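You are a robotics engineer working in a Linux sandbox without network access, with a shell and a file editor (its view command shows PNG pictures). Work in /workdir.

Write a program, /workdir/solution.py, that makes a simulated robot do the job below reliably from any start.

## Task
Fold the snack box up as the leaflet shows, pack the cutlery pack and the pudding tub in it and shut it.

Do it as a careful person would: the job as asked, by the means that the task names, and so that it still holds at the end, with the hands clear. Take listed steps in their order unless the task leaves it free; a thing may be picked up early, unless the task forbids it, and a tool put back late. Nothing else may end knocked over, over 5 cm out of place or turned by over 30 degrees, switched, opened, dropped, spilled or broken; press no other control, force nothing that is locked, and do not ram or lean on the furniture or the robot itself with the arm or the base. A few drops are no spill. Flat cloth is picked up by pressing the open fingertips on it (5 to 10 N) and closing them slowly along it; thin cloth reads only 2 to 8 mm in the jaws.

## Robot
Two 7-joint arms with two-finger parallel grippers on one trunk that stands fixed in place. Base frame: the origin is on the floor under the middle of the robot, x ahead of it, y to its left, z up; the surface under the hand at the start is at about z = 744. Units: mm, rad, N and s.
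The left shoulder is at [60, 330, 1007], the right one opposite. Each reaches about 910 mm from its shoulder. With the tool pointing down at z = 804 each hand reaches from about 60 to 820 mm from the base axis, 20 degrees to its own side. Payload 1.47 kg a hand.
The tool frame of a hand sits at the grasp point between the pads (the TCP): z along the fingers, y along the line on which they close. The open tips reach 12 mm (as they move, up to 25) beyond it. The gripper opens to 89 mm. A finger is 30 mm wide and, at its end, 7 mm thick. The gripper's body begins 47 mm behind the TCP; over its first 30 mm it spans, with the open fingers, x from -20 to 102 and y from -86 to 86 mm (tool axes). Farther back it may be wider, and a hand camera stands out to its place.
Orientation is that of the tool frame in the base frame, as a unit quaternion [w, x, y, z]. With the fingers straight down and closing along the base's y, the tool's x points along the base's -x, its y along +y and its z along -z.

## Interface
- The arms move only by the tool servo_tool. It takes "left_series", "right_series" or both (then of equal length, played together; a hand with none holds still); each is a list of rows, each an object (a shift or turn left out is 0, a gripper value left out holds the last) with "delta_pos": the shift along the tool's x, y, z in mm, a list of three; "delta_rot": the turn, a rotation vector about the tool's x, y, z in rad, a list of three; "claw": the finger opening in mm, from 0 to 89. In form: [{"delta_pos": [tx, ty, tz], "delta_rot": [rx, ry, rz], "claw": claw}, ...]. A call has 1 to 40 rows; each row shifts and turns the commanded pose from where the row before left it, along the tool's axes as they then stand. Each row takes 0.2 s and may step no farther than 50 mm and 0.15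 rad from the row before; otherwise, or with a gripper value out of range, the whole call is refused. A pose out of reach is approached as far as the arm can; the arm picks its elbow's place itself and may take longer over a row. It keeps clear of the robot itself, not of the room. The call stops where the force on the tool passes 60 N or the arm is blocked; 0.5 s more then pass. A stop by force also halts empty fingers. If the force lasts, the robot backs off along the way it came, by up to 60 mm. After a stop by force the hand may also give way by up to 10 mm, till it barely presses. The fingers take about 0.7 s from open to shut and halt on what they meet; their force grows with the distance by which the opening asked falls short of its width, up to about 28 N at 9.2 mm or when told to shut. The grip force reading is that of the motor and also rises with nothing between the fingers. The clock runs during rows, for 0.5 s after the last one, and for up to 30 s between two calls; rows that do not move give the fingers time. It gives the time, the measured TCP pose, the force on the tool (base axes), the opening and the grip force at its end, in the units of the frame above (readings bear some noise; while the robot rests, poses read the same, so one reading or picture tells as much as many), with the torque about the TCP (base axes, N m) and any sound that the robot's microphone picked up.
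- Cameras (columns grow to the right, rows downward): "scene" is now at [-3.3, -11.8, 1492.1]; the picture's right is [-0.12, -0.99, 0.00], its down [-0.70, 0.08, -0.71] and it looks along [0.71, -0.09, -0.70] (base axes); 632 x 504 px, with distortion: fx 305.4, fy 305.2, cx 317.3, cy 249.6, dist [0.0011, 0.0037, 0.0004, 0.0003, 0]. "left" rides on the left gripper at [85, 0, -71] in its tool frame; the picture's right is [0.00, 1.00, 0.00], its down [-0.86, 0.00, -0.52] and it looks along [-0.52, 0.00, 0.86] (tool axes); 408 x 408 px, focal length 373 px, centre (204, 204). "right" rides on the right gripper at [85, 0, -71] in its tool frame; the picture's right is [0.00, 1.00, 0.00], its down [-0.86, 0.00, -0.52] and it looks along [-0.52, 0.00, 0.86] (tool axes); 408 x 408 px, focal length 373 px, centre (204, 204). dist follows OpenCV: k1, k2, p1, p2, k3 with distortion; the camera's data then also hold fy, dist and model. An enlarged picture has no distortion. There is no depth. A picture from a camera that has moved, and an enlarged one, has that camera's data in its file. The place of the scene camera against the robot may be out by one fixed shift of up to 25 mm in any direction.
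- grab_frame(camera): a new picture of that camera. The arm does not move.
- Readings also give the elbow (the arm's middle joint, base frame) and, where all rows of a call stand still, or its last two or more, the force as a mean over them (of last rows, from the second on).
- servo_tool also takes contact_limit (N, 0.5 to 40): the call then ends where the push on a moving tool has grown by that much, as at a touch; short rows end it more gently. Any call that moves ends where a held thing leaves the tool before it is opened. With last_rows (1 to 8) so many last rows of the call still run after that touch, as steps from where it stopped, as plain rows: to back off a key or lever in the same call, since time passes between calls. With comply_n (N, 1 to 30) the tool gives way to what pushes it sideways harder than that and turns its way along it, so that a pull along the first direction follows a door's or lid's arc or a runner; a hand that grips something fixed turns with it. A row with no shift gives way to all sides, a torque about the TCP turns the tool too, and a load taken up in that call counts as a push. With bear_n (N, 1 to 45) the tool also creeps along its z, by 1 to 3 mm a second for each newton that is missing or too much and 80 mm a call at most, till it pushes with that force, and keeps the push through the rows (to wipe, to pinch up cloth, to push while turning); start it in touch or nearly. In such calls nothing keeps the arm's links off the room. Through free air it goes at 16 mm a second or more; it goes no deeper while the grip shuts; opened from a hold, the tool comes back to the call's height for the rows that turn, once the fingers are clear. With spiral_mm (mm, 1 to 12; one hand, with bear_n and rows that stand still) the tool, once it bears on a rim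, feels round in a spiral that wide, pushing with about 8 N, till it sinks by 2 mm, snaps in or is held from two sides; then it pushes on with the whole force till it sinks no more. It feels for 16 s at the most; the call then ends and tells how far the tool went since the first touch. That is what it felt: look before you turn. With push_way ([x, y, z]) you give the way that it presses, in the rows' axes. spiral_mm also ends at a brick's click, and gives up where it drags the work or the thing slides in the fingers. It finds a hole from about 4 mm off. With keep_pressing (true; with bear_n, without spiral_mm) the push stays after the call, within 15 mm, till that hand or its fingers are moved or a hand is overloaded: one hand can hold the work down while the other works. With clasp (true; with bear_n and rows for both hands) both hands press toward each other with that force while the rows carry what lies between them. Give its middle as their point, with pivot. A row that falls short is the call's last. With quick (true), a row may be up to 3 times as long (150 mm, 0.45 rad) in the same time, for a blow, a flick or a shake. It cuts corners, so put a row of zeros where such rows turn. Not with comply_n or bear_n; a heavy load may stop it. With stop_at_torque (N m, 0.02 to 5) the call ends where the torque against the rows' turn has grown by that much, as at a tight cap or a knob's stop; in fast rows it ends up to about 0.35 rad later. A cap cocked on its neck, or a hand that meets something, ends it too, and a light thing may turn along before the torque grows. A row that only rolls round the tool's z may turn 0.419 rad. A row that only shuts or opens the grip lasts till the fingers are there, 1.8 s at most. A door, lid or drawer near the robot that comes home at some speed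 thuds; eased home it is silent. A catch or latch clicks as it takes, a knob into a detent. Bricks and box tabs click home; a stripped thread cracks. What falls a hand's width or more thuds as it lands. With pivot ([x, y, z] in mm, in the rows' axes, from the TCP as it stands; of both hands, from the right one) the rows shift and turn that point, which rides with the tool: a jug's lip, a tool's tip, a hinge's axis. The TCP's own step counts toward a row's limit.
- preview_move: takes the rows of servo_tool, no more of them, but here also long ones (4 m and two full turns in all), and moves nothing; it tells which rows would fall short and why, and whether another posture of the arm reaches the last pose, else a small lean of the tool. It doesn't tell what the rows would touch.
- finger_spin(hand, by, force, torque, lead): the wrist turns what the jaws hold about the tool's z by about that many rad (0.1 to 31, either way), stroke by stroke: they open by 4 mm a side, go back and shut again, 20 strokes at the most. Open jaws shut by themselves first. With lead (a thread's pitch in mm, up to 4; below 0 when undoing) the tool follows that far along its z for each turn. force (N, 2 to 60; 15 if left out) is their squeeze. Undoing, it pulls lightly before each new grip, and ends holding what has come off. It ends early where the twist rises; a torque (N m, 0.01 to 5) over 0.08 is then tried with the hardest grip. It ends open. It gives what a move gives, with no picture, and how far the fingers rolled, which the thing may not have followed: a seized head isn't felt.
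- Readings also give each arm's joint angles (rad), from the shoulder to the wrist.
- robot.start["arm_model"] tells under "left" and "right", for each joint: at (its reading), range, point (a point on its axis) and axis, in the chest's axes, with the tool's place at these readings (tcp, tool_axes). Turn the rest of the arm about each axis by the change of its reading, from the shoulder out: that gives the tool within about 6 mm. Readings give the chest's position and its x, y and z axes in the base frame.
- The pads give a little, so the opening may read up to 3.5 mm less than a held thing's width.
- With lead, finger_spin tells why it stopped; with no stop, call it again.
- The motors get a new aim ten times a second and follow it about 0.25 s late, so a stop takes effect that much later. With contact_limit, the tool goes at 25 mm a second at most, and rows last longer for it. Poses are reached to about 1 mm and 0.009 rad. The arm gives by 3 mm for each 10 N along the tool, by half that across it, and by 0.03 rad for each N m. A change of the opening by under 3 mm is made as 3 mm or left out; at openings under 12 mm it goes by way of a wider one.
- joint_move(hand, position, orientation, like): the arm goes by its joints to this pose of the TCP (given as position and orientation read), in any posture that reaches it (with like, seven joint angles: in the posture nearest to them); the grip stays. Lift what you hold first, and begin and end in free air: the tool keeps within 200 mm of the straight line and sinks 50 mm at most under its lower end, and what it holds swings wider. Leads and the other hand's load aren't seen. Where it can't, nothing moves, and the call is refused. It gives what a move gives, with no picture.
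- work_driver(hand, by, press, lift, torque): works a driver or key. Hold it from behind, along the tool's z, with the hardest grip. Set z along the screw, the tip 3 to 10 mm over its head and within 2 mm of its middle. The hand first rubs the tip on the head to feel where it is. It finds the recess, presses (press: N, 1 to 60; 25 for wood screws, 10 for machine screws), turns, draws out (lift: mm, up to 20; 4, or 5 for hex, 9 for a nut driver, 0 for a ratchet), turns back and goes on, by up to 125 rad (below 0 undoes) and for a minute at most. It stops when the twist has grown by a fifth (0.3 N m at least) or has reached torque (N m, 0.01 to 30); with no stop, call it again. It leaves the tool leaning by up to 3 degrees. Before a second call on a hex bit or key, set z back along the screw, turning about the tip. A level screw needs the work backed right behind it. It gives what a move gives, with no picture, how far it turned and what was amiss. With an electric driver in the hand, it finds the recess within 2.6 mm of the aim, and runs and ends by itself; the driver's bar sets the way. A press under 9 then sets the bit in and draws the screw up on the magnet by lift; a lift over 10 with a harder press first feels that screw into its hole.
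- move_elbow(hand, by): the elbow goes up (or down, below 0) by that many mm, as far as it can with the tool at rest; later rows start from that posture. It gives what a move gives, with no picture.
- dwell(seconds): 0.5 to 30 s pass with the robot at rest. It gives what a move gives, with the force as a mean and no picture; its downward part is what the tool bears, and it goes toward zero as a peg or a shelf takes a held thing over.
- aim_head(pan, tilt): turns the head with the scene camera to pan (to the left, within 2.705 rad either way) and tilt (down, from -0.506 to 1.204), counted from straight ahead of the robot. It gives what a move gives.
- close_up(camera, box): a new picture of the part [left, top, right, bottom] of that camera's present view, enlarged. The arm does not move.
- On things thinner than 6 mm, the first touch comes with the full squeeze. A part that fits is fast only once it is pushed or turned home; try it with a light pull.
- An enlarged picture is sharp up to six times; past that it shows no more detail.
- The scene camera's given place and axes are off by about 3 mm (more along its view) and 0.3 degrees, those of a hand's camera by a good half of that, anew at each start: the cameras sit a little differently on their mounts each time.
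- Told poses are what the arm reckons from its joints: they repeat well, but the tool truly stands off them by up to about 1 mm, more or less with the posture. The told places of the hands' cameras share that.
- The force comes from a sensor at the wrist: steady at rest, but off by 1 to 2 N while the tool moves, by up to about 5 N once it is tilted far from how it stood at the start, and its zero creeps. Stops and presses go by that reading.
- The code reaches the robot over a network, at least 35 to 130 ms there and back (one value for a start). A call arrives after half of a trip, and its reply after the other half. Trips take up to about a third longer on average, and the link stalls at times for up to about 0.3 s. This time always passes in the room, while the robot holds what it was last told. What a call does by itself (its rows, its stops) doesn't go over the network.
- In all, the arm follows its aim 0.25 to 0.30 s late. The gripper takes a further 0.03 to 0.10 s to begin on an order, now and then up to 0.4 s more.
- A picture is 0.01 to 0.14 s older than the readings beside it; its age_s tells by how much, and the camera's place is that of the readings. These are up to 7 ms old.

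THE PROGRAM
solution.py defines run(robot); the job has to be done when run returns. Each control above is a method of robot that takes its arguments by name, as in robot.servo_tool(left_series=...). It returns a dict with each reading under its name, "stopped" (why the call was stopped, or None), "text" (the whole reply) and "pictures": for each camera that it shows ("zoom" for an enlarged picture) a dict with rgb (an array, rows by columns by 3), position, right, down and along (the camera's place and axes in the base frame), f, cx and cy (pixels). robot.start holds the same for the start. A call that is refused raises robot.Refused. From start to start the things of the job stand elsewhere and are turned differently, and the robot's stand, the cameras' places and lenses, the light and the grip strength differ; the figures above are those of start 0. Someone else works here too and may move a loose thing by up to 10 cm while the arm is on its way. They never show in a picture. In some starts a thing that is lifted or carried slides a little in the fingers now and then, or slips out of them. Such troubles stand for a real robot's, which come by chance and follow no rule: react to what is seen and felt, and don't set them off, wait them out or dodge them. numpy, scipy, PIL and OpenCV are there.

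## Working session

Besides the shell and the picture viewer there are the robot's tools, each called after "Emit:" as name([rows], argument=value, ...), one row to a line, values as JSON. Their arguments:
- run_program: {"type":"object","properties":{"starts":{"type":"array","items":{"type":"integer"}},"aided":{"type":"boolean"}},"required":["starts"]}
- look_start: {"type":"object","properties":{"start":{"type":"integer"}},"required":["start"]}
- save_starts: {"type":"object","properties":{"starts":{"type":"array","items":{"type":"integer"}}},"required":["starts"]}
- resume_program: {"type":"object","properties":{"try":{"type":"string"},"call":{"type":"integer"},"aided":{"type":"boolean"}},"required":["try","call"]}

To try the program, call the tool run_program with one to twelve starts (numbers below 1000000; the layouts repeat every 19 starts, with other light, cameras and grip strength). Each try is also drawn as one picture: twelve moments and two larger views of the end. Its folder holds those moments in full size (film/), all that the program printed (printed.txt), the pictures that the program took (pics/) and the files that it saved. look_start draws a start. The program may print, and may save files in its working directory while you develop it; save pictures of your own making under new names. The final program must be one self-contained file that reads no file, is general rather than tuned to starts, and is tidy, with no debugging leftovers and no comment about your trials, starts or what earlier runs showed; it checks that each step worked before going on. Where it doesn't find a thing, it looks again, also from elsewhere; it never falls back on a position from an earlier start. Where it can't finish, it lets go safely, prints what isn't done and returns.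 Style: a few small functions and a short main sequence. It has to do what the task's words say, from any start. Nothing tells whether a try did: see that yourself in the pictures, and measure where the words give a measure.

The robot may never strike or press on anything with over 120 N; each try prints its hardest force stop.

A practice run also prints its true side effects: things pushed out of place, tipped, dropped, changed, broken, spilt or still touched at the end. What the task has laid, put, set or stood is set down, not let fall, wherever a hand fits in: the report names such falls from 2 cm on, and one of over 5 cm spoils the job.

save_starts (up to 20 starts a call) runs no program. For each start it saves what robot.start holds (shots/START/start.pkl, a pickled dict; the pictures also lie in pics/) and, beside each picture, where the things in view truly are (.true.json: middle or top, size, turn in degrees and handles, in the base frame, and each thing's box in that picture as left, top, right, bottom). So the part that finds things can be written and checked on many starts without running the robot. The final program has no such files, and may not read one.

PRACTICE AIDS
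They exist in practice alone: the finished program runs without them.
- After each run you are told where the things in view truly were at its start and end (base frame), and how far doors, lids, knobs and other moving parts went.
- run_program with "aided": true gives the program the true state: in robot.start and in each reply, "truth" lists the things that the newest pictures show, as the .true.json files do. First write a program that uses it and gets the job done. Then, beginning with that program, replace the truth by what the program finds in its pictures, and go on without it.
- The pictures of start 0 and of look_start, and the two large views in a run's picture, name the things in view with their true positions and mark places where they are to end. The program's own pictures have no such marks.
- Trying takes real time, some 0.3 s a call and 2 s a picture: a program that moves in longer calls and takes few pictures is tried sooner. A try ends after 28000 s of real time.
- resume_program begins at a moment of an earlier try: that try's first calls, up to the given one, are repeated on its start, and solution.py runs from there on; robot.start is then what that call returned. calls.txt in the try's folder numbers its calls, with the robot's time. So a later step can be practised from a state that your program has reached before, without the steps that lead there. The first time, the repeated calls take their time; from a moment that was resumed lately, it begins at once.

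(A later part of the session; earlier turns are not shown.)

Emit:
run_program(starts=[248,249,250,251,252,253,254,255,256,257], aided=false)

```text
start 248: the program ran to its end; ended at 1102 s after 534 calls; force stops 0; side effects: none; picture: runs/156_start248/film.png
truly, at the start (base frame, mm): snack box middle [440.0, -171.0, 742.0], turned -68.0 degrees; cutlery pack middle [669.0, 250.0, 757.0], turned -121.0 degrees; snack box inside top [443.0, -169.0, 743.0], turned -68.0 degrees; pudding tub middle [679.0, 113.0, 767.0], turned 151.0 degrees; snack box right back ear middle [567.0, -254.0, 742.0], turned to 0.0 degrees (shut 90.0, open 0.0); snack box right lid wing middle [649.0, -212.0, 742.0], turned to 0.0 degrees (shut 90.0, open 0.0); snack box right wall top middle [501.0, -324.0, 742.0], turned to -0.0 degrees (shut 90.0, open 0.0); snack box right outer wall middle [488.0, -294.0, 742.0], turned to -0.0 degrees (shut 90.0, open 0.0); snack box right inner wall middle [513.0, -355.0, 742.0], turned to 0.0 degrees (shut 90.0, open 0.0); snack box back wall middle [523.0, -138.0, 742.0], turned to -0.0 degrees (shut 90.0, open 0.0); snack box lid middle [605.0, -105.0, 742.0], turned to -0.0 degrees (shut 90.0, open 0.0); snack box right front ear middle [404.0, -319.0, 742.0], turned to -0.0 degrees (shut 90.0, open 0.0); leaflet middle [866.0, -326.0, 874.0], turned -107.0 degrees; snack box tuck flap middle [684.0, -74.0, 742.0], turned to -0.0 degrees (shut 90.0, open 0.0); snack box front wall middle [357.0, -204.0, 742.0], turned to 0.0 degrees (shut 90.0, open 0.0); snack box left back ear middle [475.0, -23.0, 742.0], turned to 0.0 degrees (shut 90.0, open 0.0)
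truly, at the end (base frame, mm): snack box middle [502.0, -177.0, 742.0], turned -101.0 degrees; cutlery pack middle [536.0, -186.0, 751.0], turned 81.0 degrees; snack box inside top [506.0, -178.0, 743.0], turned -101.0 degrees; pudding tub middle [491.0, -174.0, 761.0], turned 159.0 degrees; snack box right wall top middle [484.0, -274.0, 804.0], turned to 89.1 degrees (shut 90.0, open 0.0); snack box left wall top middle [521.0, -80.0, 804.0], turned to 88.7 degrees (shut 90.0, open 0.0); snack box right outer wall middle [483.0, -276.0, 773.0], turned to 89.6 degrees (shut 90.0, open 0.0); snack box left outer wall middle [522.0, -78.0, 773.0], turned to 89.6 degrees (shut 90.0, open 0.0); snack box right inner wall middle [484.0, -271.0, 774.0], turned to 90.2 degrees (shut 90.0, open 0.0); snack box right lid wing middle [485.0, -265.0, 779.0], turned to 95.4 degrees (shut 90.0, open 0.0); snack box left inner wall middle [521.0, -83.0, 774.0], turned to 90.7 degrees (shut 90.0, open 0.0); snack box left lid wing middle [519.0, -88.0, 779.0], turned to 94.9 degrees (shut 90.0, open 0.0); white kitchen board middle [687.0, 200.0, 745.0], turned 151.0 degrees; snack box lid middle [502.0, -177.0, 802.0], turned to 90.9 degrees (shut 90.0, open 0.0); snack box front wall middle [445.0, -166.0, 773.0], turned to 89.3 degrees (shut 90.0, open 0.0); snack box tuck flap middle [447.0, -166.0, 772.0], turned to 88.7 degrees (shut 90.0, open 0.0)
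truly, parts that move: snack box right back ear turns from 90 (shut) to 0 (open) degrees: 0 at the start, -1.2 to 152.7 on the way, 89.5 at the end; snack box right lid wing turns from 90 (shut) to 0 (open) degrees: 0 at the start, 0 to 160.3 on the way, 95.4 at the end; snack box right wall top turns from 90 (shut) to 0 (open) degrees: -0 at the start, -0 to 103.3 on the way, 89.1 at the end; snack box right outer wall turns from 90 (shut) to 0 (open) degrees: -0 at the start, -0 to 90.5 on the way, 89.6 at the end; snack box right inner wall turns from 90 (shut) to 0 (open) degrees: 0 at the start, 0 to 106.3 on the way, 90.2 at the end; snack box back wall turns from 90 (shut) to 0 (open) degrees: -0 at the start, -0 to 92.3 on the way, 91.1 at the end; snack box lid turns from 90 (shut) to 0 (open) degrees: -0 at the start, -3.5 to 91 on the way, 90.9 at the end; snack box right front ear turns from 90 (shut) to 0 (open) degrees: -0 at the start, -18 to 157.9 on the way, 89.9 at the end
The snack box is folded, packed and shut.

start 249: the program ran to its end; ended at 1087 s after 540 calls; force stops 0; side effects: none; picture: runs/156_start249/film.png
truly, at the start (base frame, mm): snack box middle [510.0, -139.0, 749.0], turned -66.0 degrees; cutlery pack middle [619.0, 188.0, 764.0], turned -29.0 degrees; snack box inside top [513.0, -138.0, 750.0], turned -66.0 degrees; pudding tub middle [755.0, 202.0, 774.0], turned -117.0 degrees; snack box left inner wall middle [429.0, 42.0, 749.0], turned to 0.0 degrees (shut 90.0, open 0.0); snack box front wall middle [428.0, -175.0, 749.0], turned to 0.0 degrees (shut 90.0, open 0.0); snack box left wall top middle [442.0, 12.0, 749.0], turned to 0.0 degrees (shut 90.0, open 0.0); snack box left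 outer wall middle [456.0, -19.0, 749.0], turned to -0.0 degrees (shut 90.0, open 0.0); snack box left back ear middle [539.0, 10.0, 749.0], turned to 0.0 degrees (shut 90.0, open 0.0); snack box left front ear middle [379.0, -61.0, 749.0], turned to -0.0 degrees (shut 90.0, open 0.0); snack box right front ear middle [480.0, -289.0, 749.0], turned to -0.0 degrees (shut 90.0, open 0.0); snack box right outer wall middle [563.0, -260.0, 749.0], turned to -0.0 degrees (shut 90.0, open 0.0); snack box left lid wing middle [626.0, 40.0, 749.0], turned to 0.0 degrees (shut 90.0, open 0.0); snack box back wall middle [591.0, -103.0, 749.0], turned to -0.0 degrees (shut 90.0, open 0.0); snack box right wall top middle [577.0, -290.0, 749.0], turned to 0.0 degrees (shut 90.0, open 0.0); white kitchen board middle [668.0, 207.0, 752.0], turned -117.0 degrees
truly, at the end (base frame, mm): snack box middle [515.0, -173.0, 749.0], turned -98.0 degrees; cutlery pack middle [551.0, -178.0, 758.0], turned -96.0 degrees; snack box inside top [519.0, -174.0, 750.0], turned -98.0 degrees; pudding tub middle [507.0, -174.0, 768.0], turned -115.0 degrees; snack box left wall top middle [529.0, -76.0, 811.0], turned to 88.7 degrees (shut 90.0, open 0.0); snack box right wall top middle [501.0, -271.0, 811.0], turned to 88.3 degrees (shut 90.0, open 0.0); snack box left outer wall middle [530.0, -73.0, 780.0], turned to 89.6 degrees (shut 90.0, open 0.0); snack box right outer wall middle [501.0, -273.0, 780.0], turned to 89.6 degrees (shut 90.0, open 0.0); white kitchen board middle [668.0, 207.0, 752.0], turned -117.0 degrees; snack box left inner wall middle [529.0, -79.0, 780.0], turned to 90.7 degrees (shut 90.0, open 0.0); snack box right inner wall middle [502.0, -268.0, 780.0],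 turned to 91.0 degrees (shut 90.0, open 0.0); snack box left lid wing middle [527.0, -84.0, 786.0], turned to 95.4 degrees (shut 90.0, open 0.0); snack box right lid wing middle [502.0, -263.0, 785.0], turned to 94.8 degrees (shut 90.0, open 0.0); snack box lid middle [515.0, -173.0, 809.0], turned to 90.9 degrees (shut 90.0, open 0.0); snack box front wall middle [457.0, -165.0, 779.0], turned to 89.3 degrees (shut 90.0, open 0.0); snack box tuck flap middle [459.0, -165.0, 779.0], turned to 88.7 degrees (shut 90.0, open 0.0)
truly, parts that move: snack box left inner wall turns from 90 (shut) to 0 (open) degrees: 0 at the start, -0.2 to 106.2 on the way, 90.7 at the end; snack box front wall turns from 90 (shut) to 0 (open) degrees: 0 at the start, 0 to 141.7 on the way, 89.3 at the end; snack box left wall top turns from 90 (shut) to 0 (open) degrees: 0 at the start, -0.3 to 103.1 on the way, 88.7 at the end; snack box left outer wall turns from 90 (shut) to 0 (open) degrees: -0 at the start, -1.4 to 90.6 on the way, 89.6 at the end; snack box left back ear turns from 90 (shut) to 0 (open) degrees: 0 at the start, -11.2 to 161 on the way, 90 at the end; snack box left front ear turns from 90 (shut) to 0 (open) degrees: -0 at the start, -7.7 to 159.6 on the way, 89.7 at the end; snack box right front ear turns from 90 (shut) to 0 (open) degrees: -0 at the start, -7.7 to 159.8 on the way, 89.5 at the end; snack box right outer wall turns from 90 (shut) to 0 (open) degrees: -0 at the start, -0.1 to 90.6 on the way, 89.6 at the end
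The snack box is folded, packed and shut.

start 250: the program ran to its end; ended at 1152 s after 598 calls; force stops 0; side effects: none; picture: runs/156_start250/film.png
truly, at the start (base frame, mm): snack box middle [547.0, -224.0, 734.0], turned -104.0 degrees; cutlery pack middle [583.0, 107.0, 750.0], turned -34.0 degrees; snack box inside top [551.0, -225.0, 735.0], turned -104.0 degrees; pudding tub middle [720.0, 110.0, 759.0], turned -122.0 degrees; snack box left front ear middle [492.0, -82.0, 734.0], turned to -0.0 degrees (shut 90.0, open 0.0); snack box front wall middle [461.0, -203.0, 734.0], turned to 0.0 degrees (shut 90.0, open 0.0); snack box left inner wall middle [595.0, -32.0, 734.0], turned to 0.0 degrees (shut 90.0, open 0.0); white kitchen board middle [634.0, 123.0, 737.0], turned -122.0 degrees; snack box right front ear middle [432.0, -324.0, 734.0], turned to -0.0 degrees (shut 90.0, open 0.0); snack box left wall top middle [587.0, -64.0, 734.0], turned to 0.0 degrees (shut 90.0, open 0.0); snack box left outer wall middle [579.0, -96.0, 734.0], turned to -0.0 degrees (shut 90.0, open 0.0); snack box right outer wall middle [516.0, -352.0, 734.0], turned to -0.0 degrees (shut 90.0, open 0.0); snack box right wall top middle [508.0, -385.0, 734.0], turned to -0.0 degrees (shut 90.0, open 0.0); snack box right inner wall middle [500.0, -416.0, 734.0], turned to 0.0 degrees (shut 90.0, open 0.0); snack box back wall middle [634.0, -245.0, 734.0], turned to -0.0 degrees (shut 90.0, open 0.0); snack box left back ear middle [662.0, -124.0, 734.0], turned to 0.0 degrees (shut 90.0, open 0.0)
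truly, at the end (base frame, mm): snack box middle [497.0, -203.0, 734.0], turned -98.0 degrees; cutlery pack middle [532.0, -209.0, 744.0], turned -96.0 degrees; snack box inside top [501.0, -203.0, 735.0], turned -98.0 degrees; pudding tub middle [487.0, -202.0, 753.0], turned -111.0 degrees; snack box left wall top middle [511.0, -105.0, 797.0], turned to 88.7 degrees (shut 90.0, open 0.0); snack box right wall top middle [482.0, -300.0, 797.0], turned to 88.8 degrees (shut 90.0, open 0.0); white kitchen board middle [634.0, 123.0, 737.0], turned -122.0 degrees; snack box left front ear middle [478.0, -100.0, 764.0], turned to 89.6 degrees (shut 90.0, open 0.0); snack box left outer wall middle [511.0, -103.0, 766.0], turned to 89.6 degrees (shut 90.0, open 0.0); snack box right outer wall middle [482.0, -302.0, 766.0], turned to 89.6 degrees (shut 90.0, open 0.0); snack box left inner wall middle [510.0, -108.0, 766.0], turned to 90.7 degrees (shut 90.0, open 0.0); snack box left lid wing middle [509.0, -113.0, 771.0], turned to 95.9 degrees (shut 90.0, open 0.0); snack box right inner wall middle [483.0, -297.0, 766.0], turned to 90.5 degrees (shut 90.0, open 0.0); snack box right lid wing middle [483.0, -292.0, 771.0], turned to 93.7 degrees (shut 90.0, open 0.0); snack box lid middle [497.0, -203.0, 794.0], turned to 91.1 degrees (shut 90.0, open 0.0); snack box front wall middle [438.0, -194.0, 765.0], turned to 89.4 degrees (shut 90.0, open 0.0)
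truly, parts that move: snack box left front ear turns from 90 (shut) to 0 (open) degrees: -0 at the start, -26.9 to 162.3 on the way, 89.6 at the end; snack box front wall turns from 90 (shut) to 0 (open) degrees: 0 at the start, 0 to 148.8 on the way, 89.4 at the end; snack box left inner wall turns from 90 (shut) to 0 (open) degrees: 0 at the start, -0.2 to 106 on the way, 90.7 at the end; snack box right front ear turns from 90 (shut) to 0 (open) degrees: -0 at the start, -26.9 to 156.3 on the way, 89.6 at the end; snack box left wall top turns from 90 (shut) to 0 (open) degrees: 0 at the start, -0.7 to 103.6 on the way, 88.7 at the end; snack box left outer wall turns from 90 (shut) to 0 (open) degrees: -0 at the start, -5.7 to 90.6 on the way, 89.6 at the end; snack box right outer wall turns from 90 (shut) to 0 (open) degrees: -0 at the start, -0 to 90.4 on the way, 89.6 at the end; snack box right wall top turns from 90 (shut) to 0 (open) degrees: -0 at the start, -0 to 103.9 on the way, 88.8 at the end
The snack box is folded, packed and shut.

start 251: the program ran to its end; ended at 1167 s after 581 calls; force stops 0; side effects: none; picture: runs/156_start251/film.png
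truly, at the start (base frame, mm): snack box middle [521.0, -176.0, 735.0], turned -95.0 degrees; cutlery pack middle [557.0, 112.0, 750.0], turned -25.0 degrees; snack box inside top [525.0, -177.0, 736.0], turned -95.0 degrees; pudding tub middle [692.0, 136.0, 760.0], turned -113.0 degrees; white kitchen board middle [605.0, 135.0, 738.0], turned -113.0 degrees; snack box left inner wall middle [539.0, 21.0, 735.0], turned to 0.0 degrees (shut 90.0, open 0.0); snack box left wall top middle [536.0, -12.0, 735.0], turned to 0.0 degrees (shut 90.0, open 0.0); snack box left back ear middle [620.0, -61.0, 735.0], turned to 0.0 degrees (shut 90.0, open 0.0); snack box left outer wall middle [533.0, -45.0, 735.0], turned to -0.0 degrees (shut 90.0, open 0.0); snack box right front ear middle [421.0, -292.0, 735.0], turned to -0.0 degrees (shut 90.0, open 0.0); snack box right outer wall middle [508.0, -308.0, 735.0], turned to -0.0 degrees (shut 90.0, open 0.0); snack box front wall middle [432.0, -168.0, 735.0], turned to 0.0 degrees (shut 90.0, open 0.0); snack box right wall top middle [505.0, -341.0, 735.0], turned to 0.0 degrees (shut 90.0, open 0.0); snack box left lid wing middle [710.0, -78.0, 735.0], turned to 0.0 degrees (shut 90.0, open 0.0); snack box right inner wall middle [502.0, -373.0, 735.0], turned to 0.0 degrees (shut 90.0, open 0.0); snack box left front ear middle [445.0, -44.0, 735.0], turned to -0.0 degrees (shut 90.0, open 0.0)
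truly, at the end (base frame, mm): snack box middle [514.0, -203.0, 735.0], turned -98.0 degrees; cutlery pack middle [550.0, -207.0, 744.0], turned -95.0 degrees; snack box inside top [518.0, -204.0, 736.0], turned -98.0 degrees; pudding tub middle [507.0, -203.0, 754.0], turned -105.0 degrees; white kitchen board middle [605.0, 135.0, 738.0], turned -113.0 degrees; snack box left wall top middle [528.0, -106.0, 797.0], turned to 88.4 degrees (shut 90.0, open 0.0); snack box right wall top middle [500.0, -301.0, 797.0], turned to 89.0 degrees (shut 90.0, open 0.0); snack box left outer wall middle [528.0, -103.0, 766.0], turned to 89.6 degrees (shut 90.0, open 0.0); snack box left front ear middle [496.0, -101.0, 765.0], turned to 89.5 degrees (shut 90.0, open 0.0); snack box right outer wall middle [500.0, -303.0, 766.0], turned to 89.6 degrees (shut 90.0, open 0.0); snack box left inner wall middle [528.0, -109.0, 767.0], turned to 91.0 degrees (shut 90.0, open 0.0); snack box left lid wing middle [526.0, -114.0, 772.0], turned to 95.0 degrees (shut 90.0, open 0.0); snack box right inner wall middle [501.0, -298.0, 767.0], turned to 90.3 degrees (shut 90.0, open 0.0); snack box right lid wing middle [501.0, -293.0, 772.0], turned to 95.0 degrees (shut 90.0, open 0.0); snack box lid middle [514.0, -203.0, 795.0], turned to 91.0 degrees (shut 90.0, open 0.0); snack box front wall middle [456.0, -195.0, 766.0], turned to 89.4 degrees (shut 90.0, open 0.0)
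truly, parts that move: snack box left inner wall turns from 90 (shut) to 0 (open) degrees: 0 at the start, -0.2 to 107.4 on the way, 91 at the end; snack box left wall top turns from 90 (shut) to 0 (open) degrees: 0 at the start, -0.4 to 103.2 on the way, 88.4 at the end; snack box left back ear turns from 90 (shut) to 0 (open) degrees: 0 at the start, -10.6 to 161.7 on the way, 89.5 at the end; snack box left outer wall turns from 90 (shut) to 0 (open) degrees: -0 at the start, -0.8 to 90.6 on the way, 89.6 at the end; snack box right front ear turns from 90 (shut) to 0 (open) degrees: -0 at the start, -9.6 to 157.8 on the way, 89.6 at the end; snack box right outer wall turns from 90 (shut) to 0 (open) degrees: -0 at the start, -0 to 90.5 on the way, 89.6 at the end; snack box front wall turns from 90 (shut) to 0 (open) degrees: 0 at the start, 0 to 142.6 on the way, 89.4 at the end; snack box right wall top turns from 90 (shut) to 0 (open) degrees: 0 at the start, 0 to 103.8 on the way, 89 at the end
The snack box is folded, packed and shut.

start 252: the program ran to its end; ended at 1171 s after 610 calls; force stops 0; side effects: none; picture: runs/156_start252/film.png
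truly, at the start (base frame, mm): snack box middle [550.0, -377.0, 751.0], turned -106.0 degrees; cutlery pack middle [693.0, 66.0, 766.0], turned -81.0 degrees; snack box inside top [554.0, -379.0, 752.0], turned -106.0 degrees; pudding tub middle [788.0, -32.0, 776.0], turned -169.0 degrees; snack box right front ear middle [432.0, -473.0, 751.0], turned to -0.0 degrees (shut 90.0, open 0.0); snack box right outer wall middle [514.0, -504.0, 751.0], turned to -0.0 degrees (shut 90.0, open 0.0); snack box front wall middle [464.0, -353.0, 751.0], turned to 0.0 degrees (shut 90.0, open 0.0); snack box right wall top middle [505.0, -536.0, 751.0], turned to -0.0 degrees (shut 90.0, open 0.0); snack box right inner wall middle [496.0, -568.0, 751.0], turned to 0.0 degrees (shut 90.0, open 0.0); snack box right back ear middle [601.0, -521.0, 751.0], turned to 0.0 degrees (shut 90.0, open 0.0); snack box back wall middle [636.0, -402.0, 751.0], turned to -0.0 degrees (shut 90.0, open 0.0); snack box left inner wall middle [604.0, -187.0, 751.0], turned to 0.0 degrees (shut 90.0, open 0.0); snack box left front ear middle [500.0, -234.0, 751.0], turned to -0.0 degrees (shut 90.0, open 0.0); snack box left wall top middle [595.0, -218.0, 751.0], turned to 0.0 degrees (shut 90.0, open 0.0); snack box left outer wall middle [586.0, -250.0, 751.0], turned to -0.0 degrees (shut 90.0, open 0.0); white kitchen board middle [739.0, 40.0, 754.0], turned -169.0 degrees
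truly, at the end (base frame, mm): snack box middle [560.0, -246.0, 751.0], turned -93.0 degrees; cutlery pack middle [595.0, -247.0, 760.0], turned -91.0 degrees; snack box inside top [564.0, -246.0, 752.0], turned -93.0 degrees; pudding tub middle [551.0, -246.0, 770.0], turned -146.0 degrees; snack box left wall top middle [565.0, -147.0, 813.0], turned to 88.8 degrees (shut 90.0, open 0.0); snack box right wall top middle [554.0, -344.0, 813.0], turned to 88.9 degrees (shut 90.0, open 0.0); snack box left front ear middle [532.0, -145.0, 781.0], turned to 89.5 degrees (shut 90.0, open 0.0); snack box left outer wall middle [565.0, -145.0, 782.0], turned to 89.6 degrees (shut 90.0, open 0.0); snack box right outer wall middle [554.0, -346.0, 782.0], turned to 89.6 degrees (shut 90.0, open 0.0); snack box left lid wing middle [564.0, -155.0, 788.0], turned to 95.4 degrees (shut 90.0, open 0.0); snack box right inner wall middle [554.0, -341.0, 783.0], turned to 90.5 degrees (shut 90.0, open 0.0); snack box right lid wing middle [554.0, -336.0, 788.0], turned to 94.4 degrees (shut 90.0, open 0.0); white kitchen board middle [739.0, 40.0, 754.0], turned -169.0 degrees; snack box lid middle [560.0, -246.0, 811.0], turned to 91.0 degrees (shut 90.0, open 0.0); snack box front wall middle [501.0, -242.0, 782.0], turned to 89.4 degrees (shut 90.0, open 0.0); snack box tuck flap middle [503.0, -243.0, 781.0], turned to 88.6 degrees (shut 90.0, open 0.0)
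truly, parts that move: snack box right front ear turns from 90 (shut) to 0 (open) degrees: -0 at the start, -14.6 to 159.9 on the way, 89.8 at the end; snack box right outer wall turns from 90 (shut) to 0 (open) degrees: -0 at the start, -0 to 90.6 on the way, 89.6 at the end; snack box front wall turns from 90 (shut) to 0 (open) degrees: 0 at the start, 0 to 145.1 on the way, 89.4 at the end; snack box right wall top turns from 90 (shut) to 0 (open) degrees: -0 at the start, -0 to 103.3 on the way, 88.9 at the end; snack box right inner wall turns from 90 (shut) to 0 (open) degrees: 0 at the start, 0 to 106 on the way, 90.5 at the end; snack box right back ear turns from 90 (shut) to 0 (open) degrees: 0 at the start, -1.3 to 152.7 on the way, 89.5 at the end; snack box back wall turns from 90 (shut) to 0 (open) degrees: -0 at the start, -0 to 92.2 on the way, 91 at the end; snack box left inner wall turns from 90 (shut) to 0 (open) degrees: 0 at the start, -0.2 to 106.3 on the way, 90.6 at the end
The snack box is folded, packed and shut.

start 253: the program ran to its end; ended at 1936 s after 1281 calls; force stops 0; side effects: none; picture: runs/156_start253/film.png
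truly, at the start (base frame, mm): snack box middle [428.0, -80.0, 743.0], turned -77.0 degrees; cutlery pack middle [473.0, 196.0, 760.0], turned 89.0 degrees; snack box inside top [432.0, -79.0, 744.0], turned -77.0 degrees; pudding tub middle [396.0, 310.0, 768.0], turned 1.0 degrees; snack box right outer wall middle [457.0, -209.0, 743.0], turned to 0.0 degrees (shut 90.0, open 0.0); snack box right wall top middle [465.0, -242.0, 743.0], turned to -0.0 degrees (shut 90.0, open 0.0); snack box back wall middle [516.0, -61.0, 743.0], turned to 0.0 degrees (shut 90.0, open 0.0); snack box front wall middle [341.0, -100.0, 743.0], turned to -0.0 degrees (shut 90.0, open 0.0); snack box right back ear middle [541.0, -182.0, 743.0], turned to 0.0 degrees (shut 90.0, open 0.0); snack box right front ear middle [370.0, -221.0, 743.0], turned to -0.0 degrees (shut 90.0, open 0.0); snack box right inner wall middle [472.0, -274.0, 743.0], turned to -0.0 degrees (shut 90.0, open 0.0); snack box lid middle [602.0, -41.0, 743.0], turned to -0.0 degrees (shut 90.0, open 0.0); snack box right lid wing middle [629.0, -154.0, 743.0], turned to 0.0 degrees (shut 90.0, open 0.0); snack box left outer wall middle [399.0, 48.0, 743.0], turned to 0.0 degrees (shut 90.0, open 0.0); snack box left back ear middle [487.0, 60.0, 743.0], turned to 0.0 degrees (shut 90.0, open 0.0); snack box left front ear middle [315.0, 22.0, 743.0], turned to -0.0 degrees (shut 90.0, open 0.0)
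truly, at the end (base frame, mm): snack box middle [506.0, -173.0, 743.0], turned -100.0 degrees; cutlery pack middle [541.0, -180.0, 752.0], turned 83.0 degrees; snack box inside top [510.0, -174.0, 744.0], turned -100.0 degrees; pudding tub middle [490.0, -173.0, 762.0], turned -179.0 degrees; white kitchen board middle [452.0, 223.0, 746.0], turned 10.0 degrees; snack box left wall top middle [522.0, -76.0, 805.0], turned to 89.0 degrees (shut 90.0, open 0.0); snack box right wall top middle [489.0, -271.0, 805.0], turned to 89.4 degrees (shut 90.0, open 0.0); snack box left outer wall middle [523.0, -74.0, 774.0], turned to 89.6 degrees (shut 90.0, open 0.0); snack box right outer wall middle [489.0, -273.0, 774.0], turned to 89.6 degrees (shut 90.0, open 0.0); snack box left inner wall middle [522.0, -79.0, 774.0], turned to 90.4 degrees (shut 90.0, open 0.0); snack box left lid wing middle [520.0, -84.0, 779.0], turned to 95.5 degrees (shut 90.0, open 0.0); snack box right inner wall middle [490.0, -268.0, 774.0], turned to 89.9 degrees (shut 90.0, open 0.0); snack box right lid wing middle [490.0, -262.0, 779.0], turned to 95.0 degrees (shut 90.0, open 0.0); snack box lid middle [506.0, -173.0, 803.0], turned to 90.9 degrees (shut 90.0, open 0.0); snack box front wall middle [448.0, -163.0, 773.0], turned to 89.3 degrees (shut 90.0, open 0.0); snack box tuck flap middle [450.0, -164.0, 773.0], turned to 88.7 degrees (shut 90.0, open 0.0)
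truly, parts that move: snack box right outer wall turns from 90 (shut) to 0 (open) degrees: 0 at the start, 0 to 90.6 on the way, 89.6 at the end; snack box right wall top turns from 90 (shut) to 0 (open) degrees: -0 at the start, -0 to 103.2 on the way, 89.4 at the end; snack box back wall turns from 90 (shut) to 0 (open) degrees: 0 at the start, 0 to 92.6 on the way, 91.1 at the end; snack box front wall turns from 90 (shut) to 0 (open) degrees: -0 at the start, -0 to 148.2 on the way, 89.3 at the end; snack box right back ear turns from 90 (shut) to 0 (open) degrees: 0 at the start, -1.3 to 150.9 on the way, 89.5 at the end; snack box right front ear turns from 90 (shut) to 0 (open) degrees: -0 at the start, -25.2 to 159.1 on the way, 89.9 at the end; snack box right inner wall turns from 90 (shut) to 0 (open) degrees: -0 at the start, -0 to 106.1 on the way, 89.9 at the end; snack box lid turns from 90 (shut) to 0 (open) degrees: -0 at the start, -2.4 to 91 on the way, 90.9 at the end
Trying to raise the front wall: the left hand fell short.
Trying to raise the front wall: the left hand fell short.
Trying to pack the pudding tub: the pudding tub slipped out.
Trying to pack the pudding tub: the pudding tub slipped out.
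Trying to pack the pudding tub: the pudding tub slipped out.
The snack box is folded, packed and shut.

start 254: the program ran to its end; ended at 1101 s after 564 calls; force stops 0; side effects: none; picture: runs/156_start254/film.png
truly, at the start (base frame, mm): snack box middle [558.0, -281.0, 737.0], turned -85.0 degrees; cutlery pack middle [785.0, -22.0, 753.0], turned 150.0 degrees; snack box inside top [562.0, -280.0, 738.0], turned -85.0 degrees; pudding tub middle [648.0, -36.0, 763.0], turned 62.0 degrees; snack box right front ear middle [481.0, -413.0, 737.0], turned to 0.0 degrees (shut 90.0, open 0.0); snack box right wall top middle [573.0, -445.0, 737.0], turned to -0.0 degrees (shut 90.0, open 0.0); snack box right outer wall middle [570.0, -412.0, 737.0], turned to -0.0 degrees (shut 90.0, open 0.0); snack box right inner wall middle [576.0, -478.0, 737.0], turned to 0.0 degrees (shut 90.0, open 0.0); snack box left inner wall middle [540.0, -83.0, 737.0], turned to -0.0 degrees (shut 90.0, open 0.0); snack box left wall top middle [543.0, -116.0, 737.0], turned to -0.0 degrees (shut 90.0, open 0.0); snack box front wall middle [469.0, -289.0, 737.0], turned to -0.0 degrees (shut 90.0, open 0.0); snack box left front ear middle [459.0, -165.0, 737.0], turned to -0.0 degrees (shut 90.0, open 0.0); snack box left outer wall middle [546.0, -149.0, 737.0], turned to 0.0 degrees (shut 90.0, open 0.0); snack box right back ear middle [656.0, -397.0, 737.0], turned to -0.0 degrees (shut 90.0, open 0.0); snack box left back ear middle [634.0, -149.0, 737.0], turned to -0.0 degrees (shut 90.0, open 0.0); snack box back wall middle [647.0, -273.0, 737.0], turned to 0.0 degrees (shut 90.0, open 0.0)
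truly, at the end (base frame, mm): snack box middle [504.0, -268.0, 737.0], turned -99.0 degrees; cutlery pack middle [543.0, -282.0, 746.0], turned 81.0 degrees; snack box inside top [508.0, -269.0, 738.0], turned -99.0 degrees; pudding tub middle [497.0, -266.0, 756.0], turned 86.0 degrees; snack box right wall top middle [489.0, -366.0, 799.0], turned to 89.0 degrees (shut 90.0, open 0.0); snack box left wall top middle [519.0, -170.0, 799.0], turned to 88.7 degrees (shut 90.0, open 0.0); snack box right outer wall middle [488.0, -368.0, 768.0], turned to 89.6 degrees (shut 90.0, open 0.0); snack box right inner wall middle [489.0, -363.0, 769.0], turned to 90.3 degrees (shut 90.0, open 0.0); snack box right lid wing middle [489.0, -357.0, 774.0], turned to 95.0 degrees (shut 90.0, open 0.0); snack box left outer wall middle [520.0, -168.0, 768.0], turned to 89.6 degrees (shut 90.0, open 0.0); snack box left front ear middle [487.0, -165.0, 767.0], turned to 89.5 degrees (shut 90.0, open 0.0); snack box left lid wing middle [517.0, -178.0, 774.0], turned to 93.9 degrees (shut 90.0, open 0.0); white kitchen board middle [740.0, -44.0, 740.0], turned 64.0 degrees; snack box lid middle [504.0, -268.0, 797.0], turned to 91.0 degrees (shut 90.0, open 0.0); snack box front wall middle [446.0, -259.0, 768.0], turned to 89.4 degrees (shut 90.0, open 0.0); snack box tuck flap middle [448.0, -259.0, 767.0], turned to 88.6 degrees (shut 90.0, open 0.0)
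truly, parts that move: snack box right front ear turns from 90 (shut) to 0 (open) degrees: 0 at the start, -12.4 to 158.4 on the way, 89.5 at the end; snack box right wall top turns from 90 (shut) to 0 (open) degrees: -0 at the start, -0 to 103.5 on the way, 89 at the end; snack box right outer wall turns from 90 (shut) to 0 (open) degrees: -0 at the start, -0 to 90.7 on the way, 89.6 at the end; snack box right inner wall turns from 90 (shut) to 0 (open) degrees: 0 at the start, 0 to 106.9 on the way, 90.3 at the end; snack box left inner wall turns from 90 (shut) to 0 (open) degrees: -0 at the start, -0.2 to 107 on the way, 90.6 at the end; snack box left wall top turns from 90 (shut) to 0 (open) degrees: -0 at the start, -0.4 to 103.4 on the way, 88.7 at the end; snack box front wall turns from 90 (shut) to 0 (open) degrees: -0 at the start, -0 to 144 on the way, 89.4 at the end; snack box left front ear turns from 90 (shut) to 0 (open) degrees: -0 at the start, -12.4 to 160.3 on the way, 89.5 at the end
The snack box is folded, packed and shut.

start 255: the program ran to its end; ended at 1171 s after 580 calls; force stops 0; side effects: none; picture: runs/156_start255/film.png
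truly, at the start (base frame, mm): snack box middle [562.0, -78.0, 740.0], turned -115.0 degrees; cutlery pack middle [658.0, 341.0, 755.0], turned -62.0 degrees; snack box inside top [565.0, -79.0, 741.0], turned -115.0 degrees; pudding tub middle [780.0, 278.0, 765.0], turned -150.0 degrees; snack box right front ear middle [430.0, -154.0, 740.0], turned to -0.0 degrees (shut 90.0, open 0.0); snack box right outer wall middle [507.0, -198.0, 740.0], turned to -0.0 degrees (shut 90.0, open 0.0); snack box right wall top middle [493.0, -228.0, 740.0], turned to -0.0 degrees (shut 90.0, open 0.0); snack box right inner wall middle [480.0, -258.0, 740.0], turned to -0.0 degrees (shut 90.0, open 0.0); snack box front wall middle [481.0, -41.0, 740.0], turned to 0.0 degrees (shut 90.0, open 0.0); snack box right back ear middle [590.0, -227.0, 740.0], turned to 0.0 degrees (shut 90.0, open 0.0); snack box back wall middle [643.0, -115.0, 740.0], turned to -0.0 degrees (shut 90.0, open 0.0); snack box left front ear middle [533.0, 72.0, 740.0], turned to -0.0 degrees (shut 90.0, open 0.0); snack box right lid wing middle [677.0, -257.0, 740.0], turned to 0.0 degrees (shut 90.0, open 0.0); snack box left outer wall middle [617.0, 43.0, 740.0], turned to -0.0 degrees (shut 90.0, open 0.0); snack box lid middle [724.0, -151.0, 740.0], turned to -0.0 degrees (shut 90.0, open 0.0); snack box left wall top middle [630.0, 73.0, 740.0], turned to 0.0 degrees (shut 90.0, open 0.0)
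truly, at the end (base frame, mm): snack box middle [563.0, -163.0, 740.0], turned -94.0 degrees; cutlery pack middle [597.0, -166.0, 749.0], turned -94.0 degrees; snack box inside top [567.0, -163.0, 741.0], turned -94.0 degrees; pudding tub middle [554.0, -161.0, 759.0], turned -152.0 degrees; snack box right wall top middle [555.0, -261.0, 802.0], turned to 88.2 degrees (shut 90.0, open 0.0); snack box left wall top middle [570.0, -64.0, 802.0], turned to 88.8 degrees (shut 90.0, open 0.0); snack box right outer wall middle [555.0, -263.0, 771.0], turned to 89.6 degrees (shut 90.0, open 0.0); snack box right inner wall middle [555.0, -258.0, 772.0], turned to 91.1 degrees (shut 90.0, open 0.0); snack box right lid wing middle [555.0, -252.0, 777.0], turned to 96.0 degrees (shut 90.0, open 0.0); snack box left front ear middle [538.0, -62.0, 770.0], turned to 90.0 degrees (shut 90.0, open 0.0); snack box left outer wall middle [571.0, -62.0, 771.0], turned to 89.6 degrees (shut 90.0, open 0.0); snack box left inner wall middle [570.0, -67.0, 772.0], turned to 90.5 degrees (shut 90.0, open 0.0); snack box left lid wing middle [569.0, -72.0, 777.0], turned to 93.6 degrees (shut 90.0, open 0.0); white kitchen board middle [710.0, 330.0, 743.0], turned -150.0 degrees; snack box lid middle [563.0, -163.0, 800.0], turned to 91.1 degrees (shut 90.0, open 0.0); snack box front wall middle [504.0, -158.0, 771.0], turned to 89.4 degrees (shut 90.0, open 0.0)
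truly, parts that move: snack box right front ear turns from 90 (shut) to 0 (open) degrees: -0 at the start, -13.2 to 157.1 on the way, 89.7 at the end; snack box right outer wall turns from 90 (shut) to 0 (open) degrees: -0 at the start, -0 to 90.6 on the way, 89.6 at the end; snack box right wall top turns from 90 (shut) to 0 (open) degrees: -0 at the start, -0 to 103.5 on the way, 88.2 at the end; snack box right inner wall turns from 90 (shut) to 0 (open) degrees: -0 at the start, -0 to 105.7 on the way, 91.1 at the end; snack box front wall turns from 90 (shut) to 0 (open) degrees: 0 at the start, 0 to 144.4 on the way, 89.4 at the end; snack box right back ear turns from 90 (shut) to 0 (open) degrees: 0 at the start, -1.3 to 158.9 on the way, 89.8 at the end; snack box back wall turns from 90 (shut) to 0 (open) degrees: -0 at the start, -0 to 93.5 on the way, 90.9 at the end; snack box left front ear turns from 90 (shut) to 0 (open) degrees: -0 at the start, -13.2 to 163.6 on the way, 90 at the end
The snack box is folded, packed and shut.

start 256: the program ran to its end; ended at 1094 s after 565 calls; force stops 0; side effects: none; picture: runs/156_start256/film.png
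truly, at the start (base frame, mm): snack box middle [439.0, -170.0, 742.0], turned -31.0 degrees; cutlery pack middle [537.0, 278.0, 758.0], turned 154.0 degrees; snack box inside top [441.0, -166.0, 743.0], turned -31.0 degrees; pudding tub middle [401.0, 256.0, 767.0], turned 66.0 degrees; snack box back wall middle [485.0, -93.0, 742.0], turned to -0.0 degrees (shut 90.0, open 0.0); snack box front wall middle [393.0, -247.0, 742.0], turned to 0.0 degrees (shut 90.0, open 0.0); snack box left outer wall middle [326.0, -102.0, 742.0], turned to -0.0 degrees (shut 90.0, open 0.0); snack box left back ear middle [377.0, -31.0, 742.0], turned to 0.0 degrees (shut 90.0, open 0.0); snack box right outer wall middle [553.0, -237.0, 742.0], turned to -0.0 degrees (shut 90.0, open 0.0); snack box left front ear middle [287.0, -182.0, 742.0], turned to -0.0 degrees (shut 90.0, open 0.0); snack box right back ear middle [591.0, -158.0, 742.0], turned to 0.0 degrees (shut 90.0, open 0.0); snack box left wall top middle [297.0, -85.0, 742.0], turned to -0.0 degrees (shut 90.0, open 0.0); snack box lid middle [530.0, -17.0, 742.0], turned to 0.0 degrees (shut 90.0, open 0.0); snack box right front ear middle [501.0, -309.0, 742.0], turned to -0.0 degrees (shut 90.0, open 0.0); snack box right wall top middle [581.0, -254.0, 742.0], turned to -0.0 degrees (shut 90.0, open 0.0); snack box left inner wall middle [269.0, -69.0, 742.0], turned to -0.0 degrees (shut 90.0, open 0.0)
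truly, at the end (base frame, mm): snack box middle [510.0, -174.0, 742.0], turned -99.0 degrees; cutlery pack middle [545.0, -180.0, 752.0], turned 82.0 degrees; snack box inside top [514.0, -175.0, 743.0], turned -99.0 degrees; pudding tub middle [502.0, -172.0, 761.0], turned -51.0 degrees; snack box left wall top middle [526.0, -77.0, 804.0], turned to 88.6 degrees (shut 90.0, open 0.0); white kitchen board middle [489.0, 255.0, 745.0], turned 66.0 degrees; snack box right wall top middle [494.0, -272.0, 804.0], turned to 89.1 degrees (shut 90.0, open 0.0); snack box left outer wall middle [527.0, -75.0, 773.0], turned to 89.6 degrees (shut 90.0, open 0.0); snack box right outer wall middle [493.0, -274.0, 773.0], turned to 89.6 degrees (shut 90.0, open 0.0); snack box left inner wall middle [526.0, -80.0, 774.0], turned to 90.8 degrees (shut 90.0, open 0.0); snack box left lid wing middle [524.0, -85.0, 779.0], turned to 95.7 degrees (shut 90.0, open 0.0); snack box right inner wall middle [494.0, -269.0, 774.0], turned to 90.3 degrees (shut 90.0, open 0.0); snack box right lid wing middle [495.0, -263.0, 779.0], turned to 94.8 degrees (shut 90.0, open 0.0); snack box lid middle [510.0, -174.0, 802.0], turned to 91.1 degrees (shut 90.0, open 0.0); snack box front wall middle [452.0, -164.0, 773.0], turned to 89.4 degrees (shut 90.0, open 0.0); snack box tuck flap middle [454.0, -165.0, 772.0], turned to 88.5 degrees (shut 90.0, open 0.0)
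truly, parts that move: snack box back wall turns from 90 (shut) to 0 (open) degrees: -0 at the start, -0 to 93.2 on the way, 91 at the end; snack box front wall turns from 90 (shut) to 0 (open) degrees: 0 at the start, 0 to 143.8 on the way, 89.4 at the end; snack box left outer wall turns from 90 (shut) to 0 (open) degrees: -0 at the start, -1.3 to 90.5 on the way, 89.6 at the end; snack box left back ear turns from 90 (shut) to 0 (open) degrees: 0 at the start, -14 to 156.9 on the way, 89.5 at the end; snack box right outer wall turns from 90 (shut) to 0 (open) degrees: -0 at the start, -0 to 90.5 on the way, 89.6 at the end; snack box left front ear turns from 90 (shut) to 0 (open) degrees: -0 at the start, -11.9 to 159.4 on the way, 89.6 at the end; snack box right back ear turns from 90 (shut) to 0 (open) degrees: 0 at the start, -1.3 to 151.6 on the way, 89.5 at the end; snack box left wall top turns from 90 (shut) to 0 (open) degrees: -0 at the start, -0.8 to 103.3 on the way, 88.6 at the end
The snack box is folded, packed and shut.

start 257: the program ran to its end; ended at 1195 s after 596 calls; force stops 0; side effects: none; picture: runs/156_start257/film.png
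truly, at the start (base frame, mm): snack box middle [490.0, -201.0, 739.0], turned -92.0 degrees; cutlery pack middle [656.0, 57.0, 755.0], turned 11.0 degrees; snack box inside top [494.0, -201.0, 740.0], turned -92.0 degrees; pudding tub middle [751.0, 156.0, 764.0], turned -77.0 degrees; snack box left inner wall middle [498.0, -3.0, 739.0], turned to 0.0 degrees (shut 90.0, open 0.0); snack box left wall top middle [497.0, -36.0, 739.0], turned to 0.0 degrees (shut 90.0, open 0.0); snack box left outer wall middle [496.0, -69.0, 739.0], turned to -0.0 degrees (shut 90.0, open 0.0); snack box left front ear middle [407.0, -73.0, 739.0], turned to -0.0 degrees (shut 90.0, open 0.0); snack box front wall middle [401.0, -197.0, 739.0], turned to 0.0 degrees (shut 90.0, open 0.0); snack box right front ear middle [397.0, -321.0, 739.0], turned to -0.0 degrees (shut 90.0, open 0.0); white kitchen board middle [681.0, 104.0, 742.0], turned -77.0 degrees; snack box right outer wall middle [484.0, -333.0, 739.0], turned to -0.0 degrees (shut 90.0, open 0.0); snack box left back ear middle [583.0, -80.0, 739.0], turned to 0.0 degrees (shut 90.0, open 0.0); snack box right wall top middle [483.0, -366.0, 739.0], turned to -0.0 degrees (shut 90.0, open 0.0); snack box right inner wall middle [481.0, -399.0, 739.0], turned to 0.0 degrees (shut 90.0, open 0.0); snack box back wall middle [579.0, -205.0, 739.0], turned to -0.0 degrees (shut 90.0, open 0.0)
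truly, at the end (base frame, mm): snack box middle [457.0, -194.0, 739.0], turned -95.0 degrees; cutlery pack middle [493.0, -192.0, 749.0], turned -93.0 degrees; snack box inside top [461.0, -194.0, 740.0], turned -95.0 degrees; pudding tub middle [446.0, -191.0, 758.0], turned -68.0 degrees; snack box right wall top middle [448.0, -292.0, 801.0], turned to 88.5 degrees (shut 90.0, open 0.0); snack box left wall top middle [466.0, -96.0, 801.0], turned to 88.6 degrees (shut 90.0, open 0.0); snack box right outer wall middle [447.0, -295.0, 770.0], turned to 89.6 degrees (shut 90.0, open 0.0); snack box right inner wall middle [448.0, -289.0, 771.0], turned to 90.9 degrees (shut 90.0, open 0.0); snack box right lid wing middle [448.0, -284.0, 776.0], turned to 96.0 degrees (shut 90.0, open 0.0); snack box left front ear middle [434.0, -93.0, 769.0], turned to 89.5 degrees (shut 90.0, open 0.0); snack box left outer wall middle [467.0, -93.0, 770.0], turned to 89.6 degrees (shut 90.0, open 0.0); snack box left inner wall middle [466.0, -99.0, 771.0], turned to 90.8 degrees (shut 90.0, open 0.0); snack box left lid wing middle [465.0, -103.0, 776.0], turned to 93.7 degrees (shut 90.0, open 0.0); white kitchen board middle [681.0, 104.0, 742.0], turned -77.0 degrees; snack box lid middle [457.0, -194.0, 799.0], turned to 91.0 degrees (shut 90.0, open 0.0); snack box front wall middle [398.0, -188.0, 770.0], turned to 89.4 degrees (shut 90.0, open 0.0)
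truly, parts that move: snack box left inner wall turns from 90 (shut) to 0 (open) degrees: 0 at the start, -0.2 to 106.2 on the way, 90.8 at the end; snack box left wall top turns from 90 (shut) to 0 (open) degrees: 0 at the start, -0.4 to 103.7 on the way, 88.6 at the end; snack box left outer wall turns from 90 (shut) to 0 (open) degrees: -0 at the start, -0.1 to 90.6 on the way, 89.6 at the end; snack box left front ear turns from 90 (shut) to 0 (open) degrees: -0 at the start, -23.3 to 159.4 on the way, 89.5 at the end; snack box front wall turns from 90 (shut) to 0 (open) degrees: 0 at the start, 0 to 147.6 on the way, 89.4 at the end; snack box right front ear turns from 90 (shut) to 0 (open) degrees: -0 at the start, -23.3 to 157.8 on the way, 89.5 at the end; snack box right outer wall turns from 90 (shut) to 0 (open) degrees: -0 at the start, -0 to 90.6 on the way, 89.6 at the end; snack box left back ear turns from 90 (shut) to 0 (open) degrees: 0 at the start, -11.7 to 159.3 on the way, 89.5 at the end
Trying to turn the right ears in: the ears or the side wall sprang back.
The snack box is folded, packed and shut.
```

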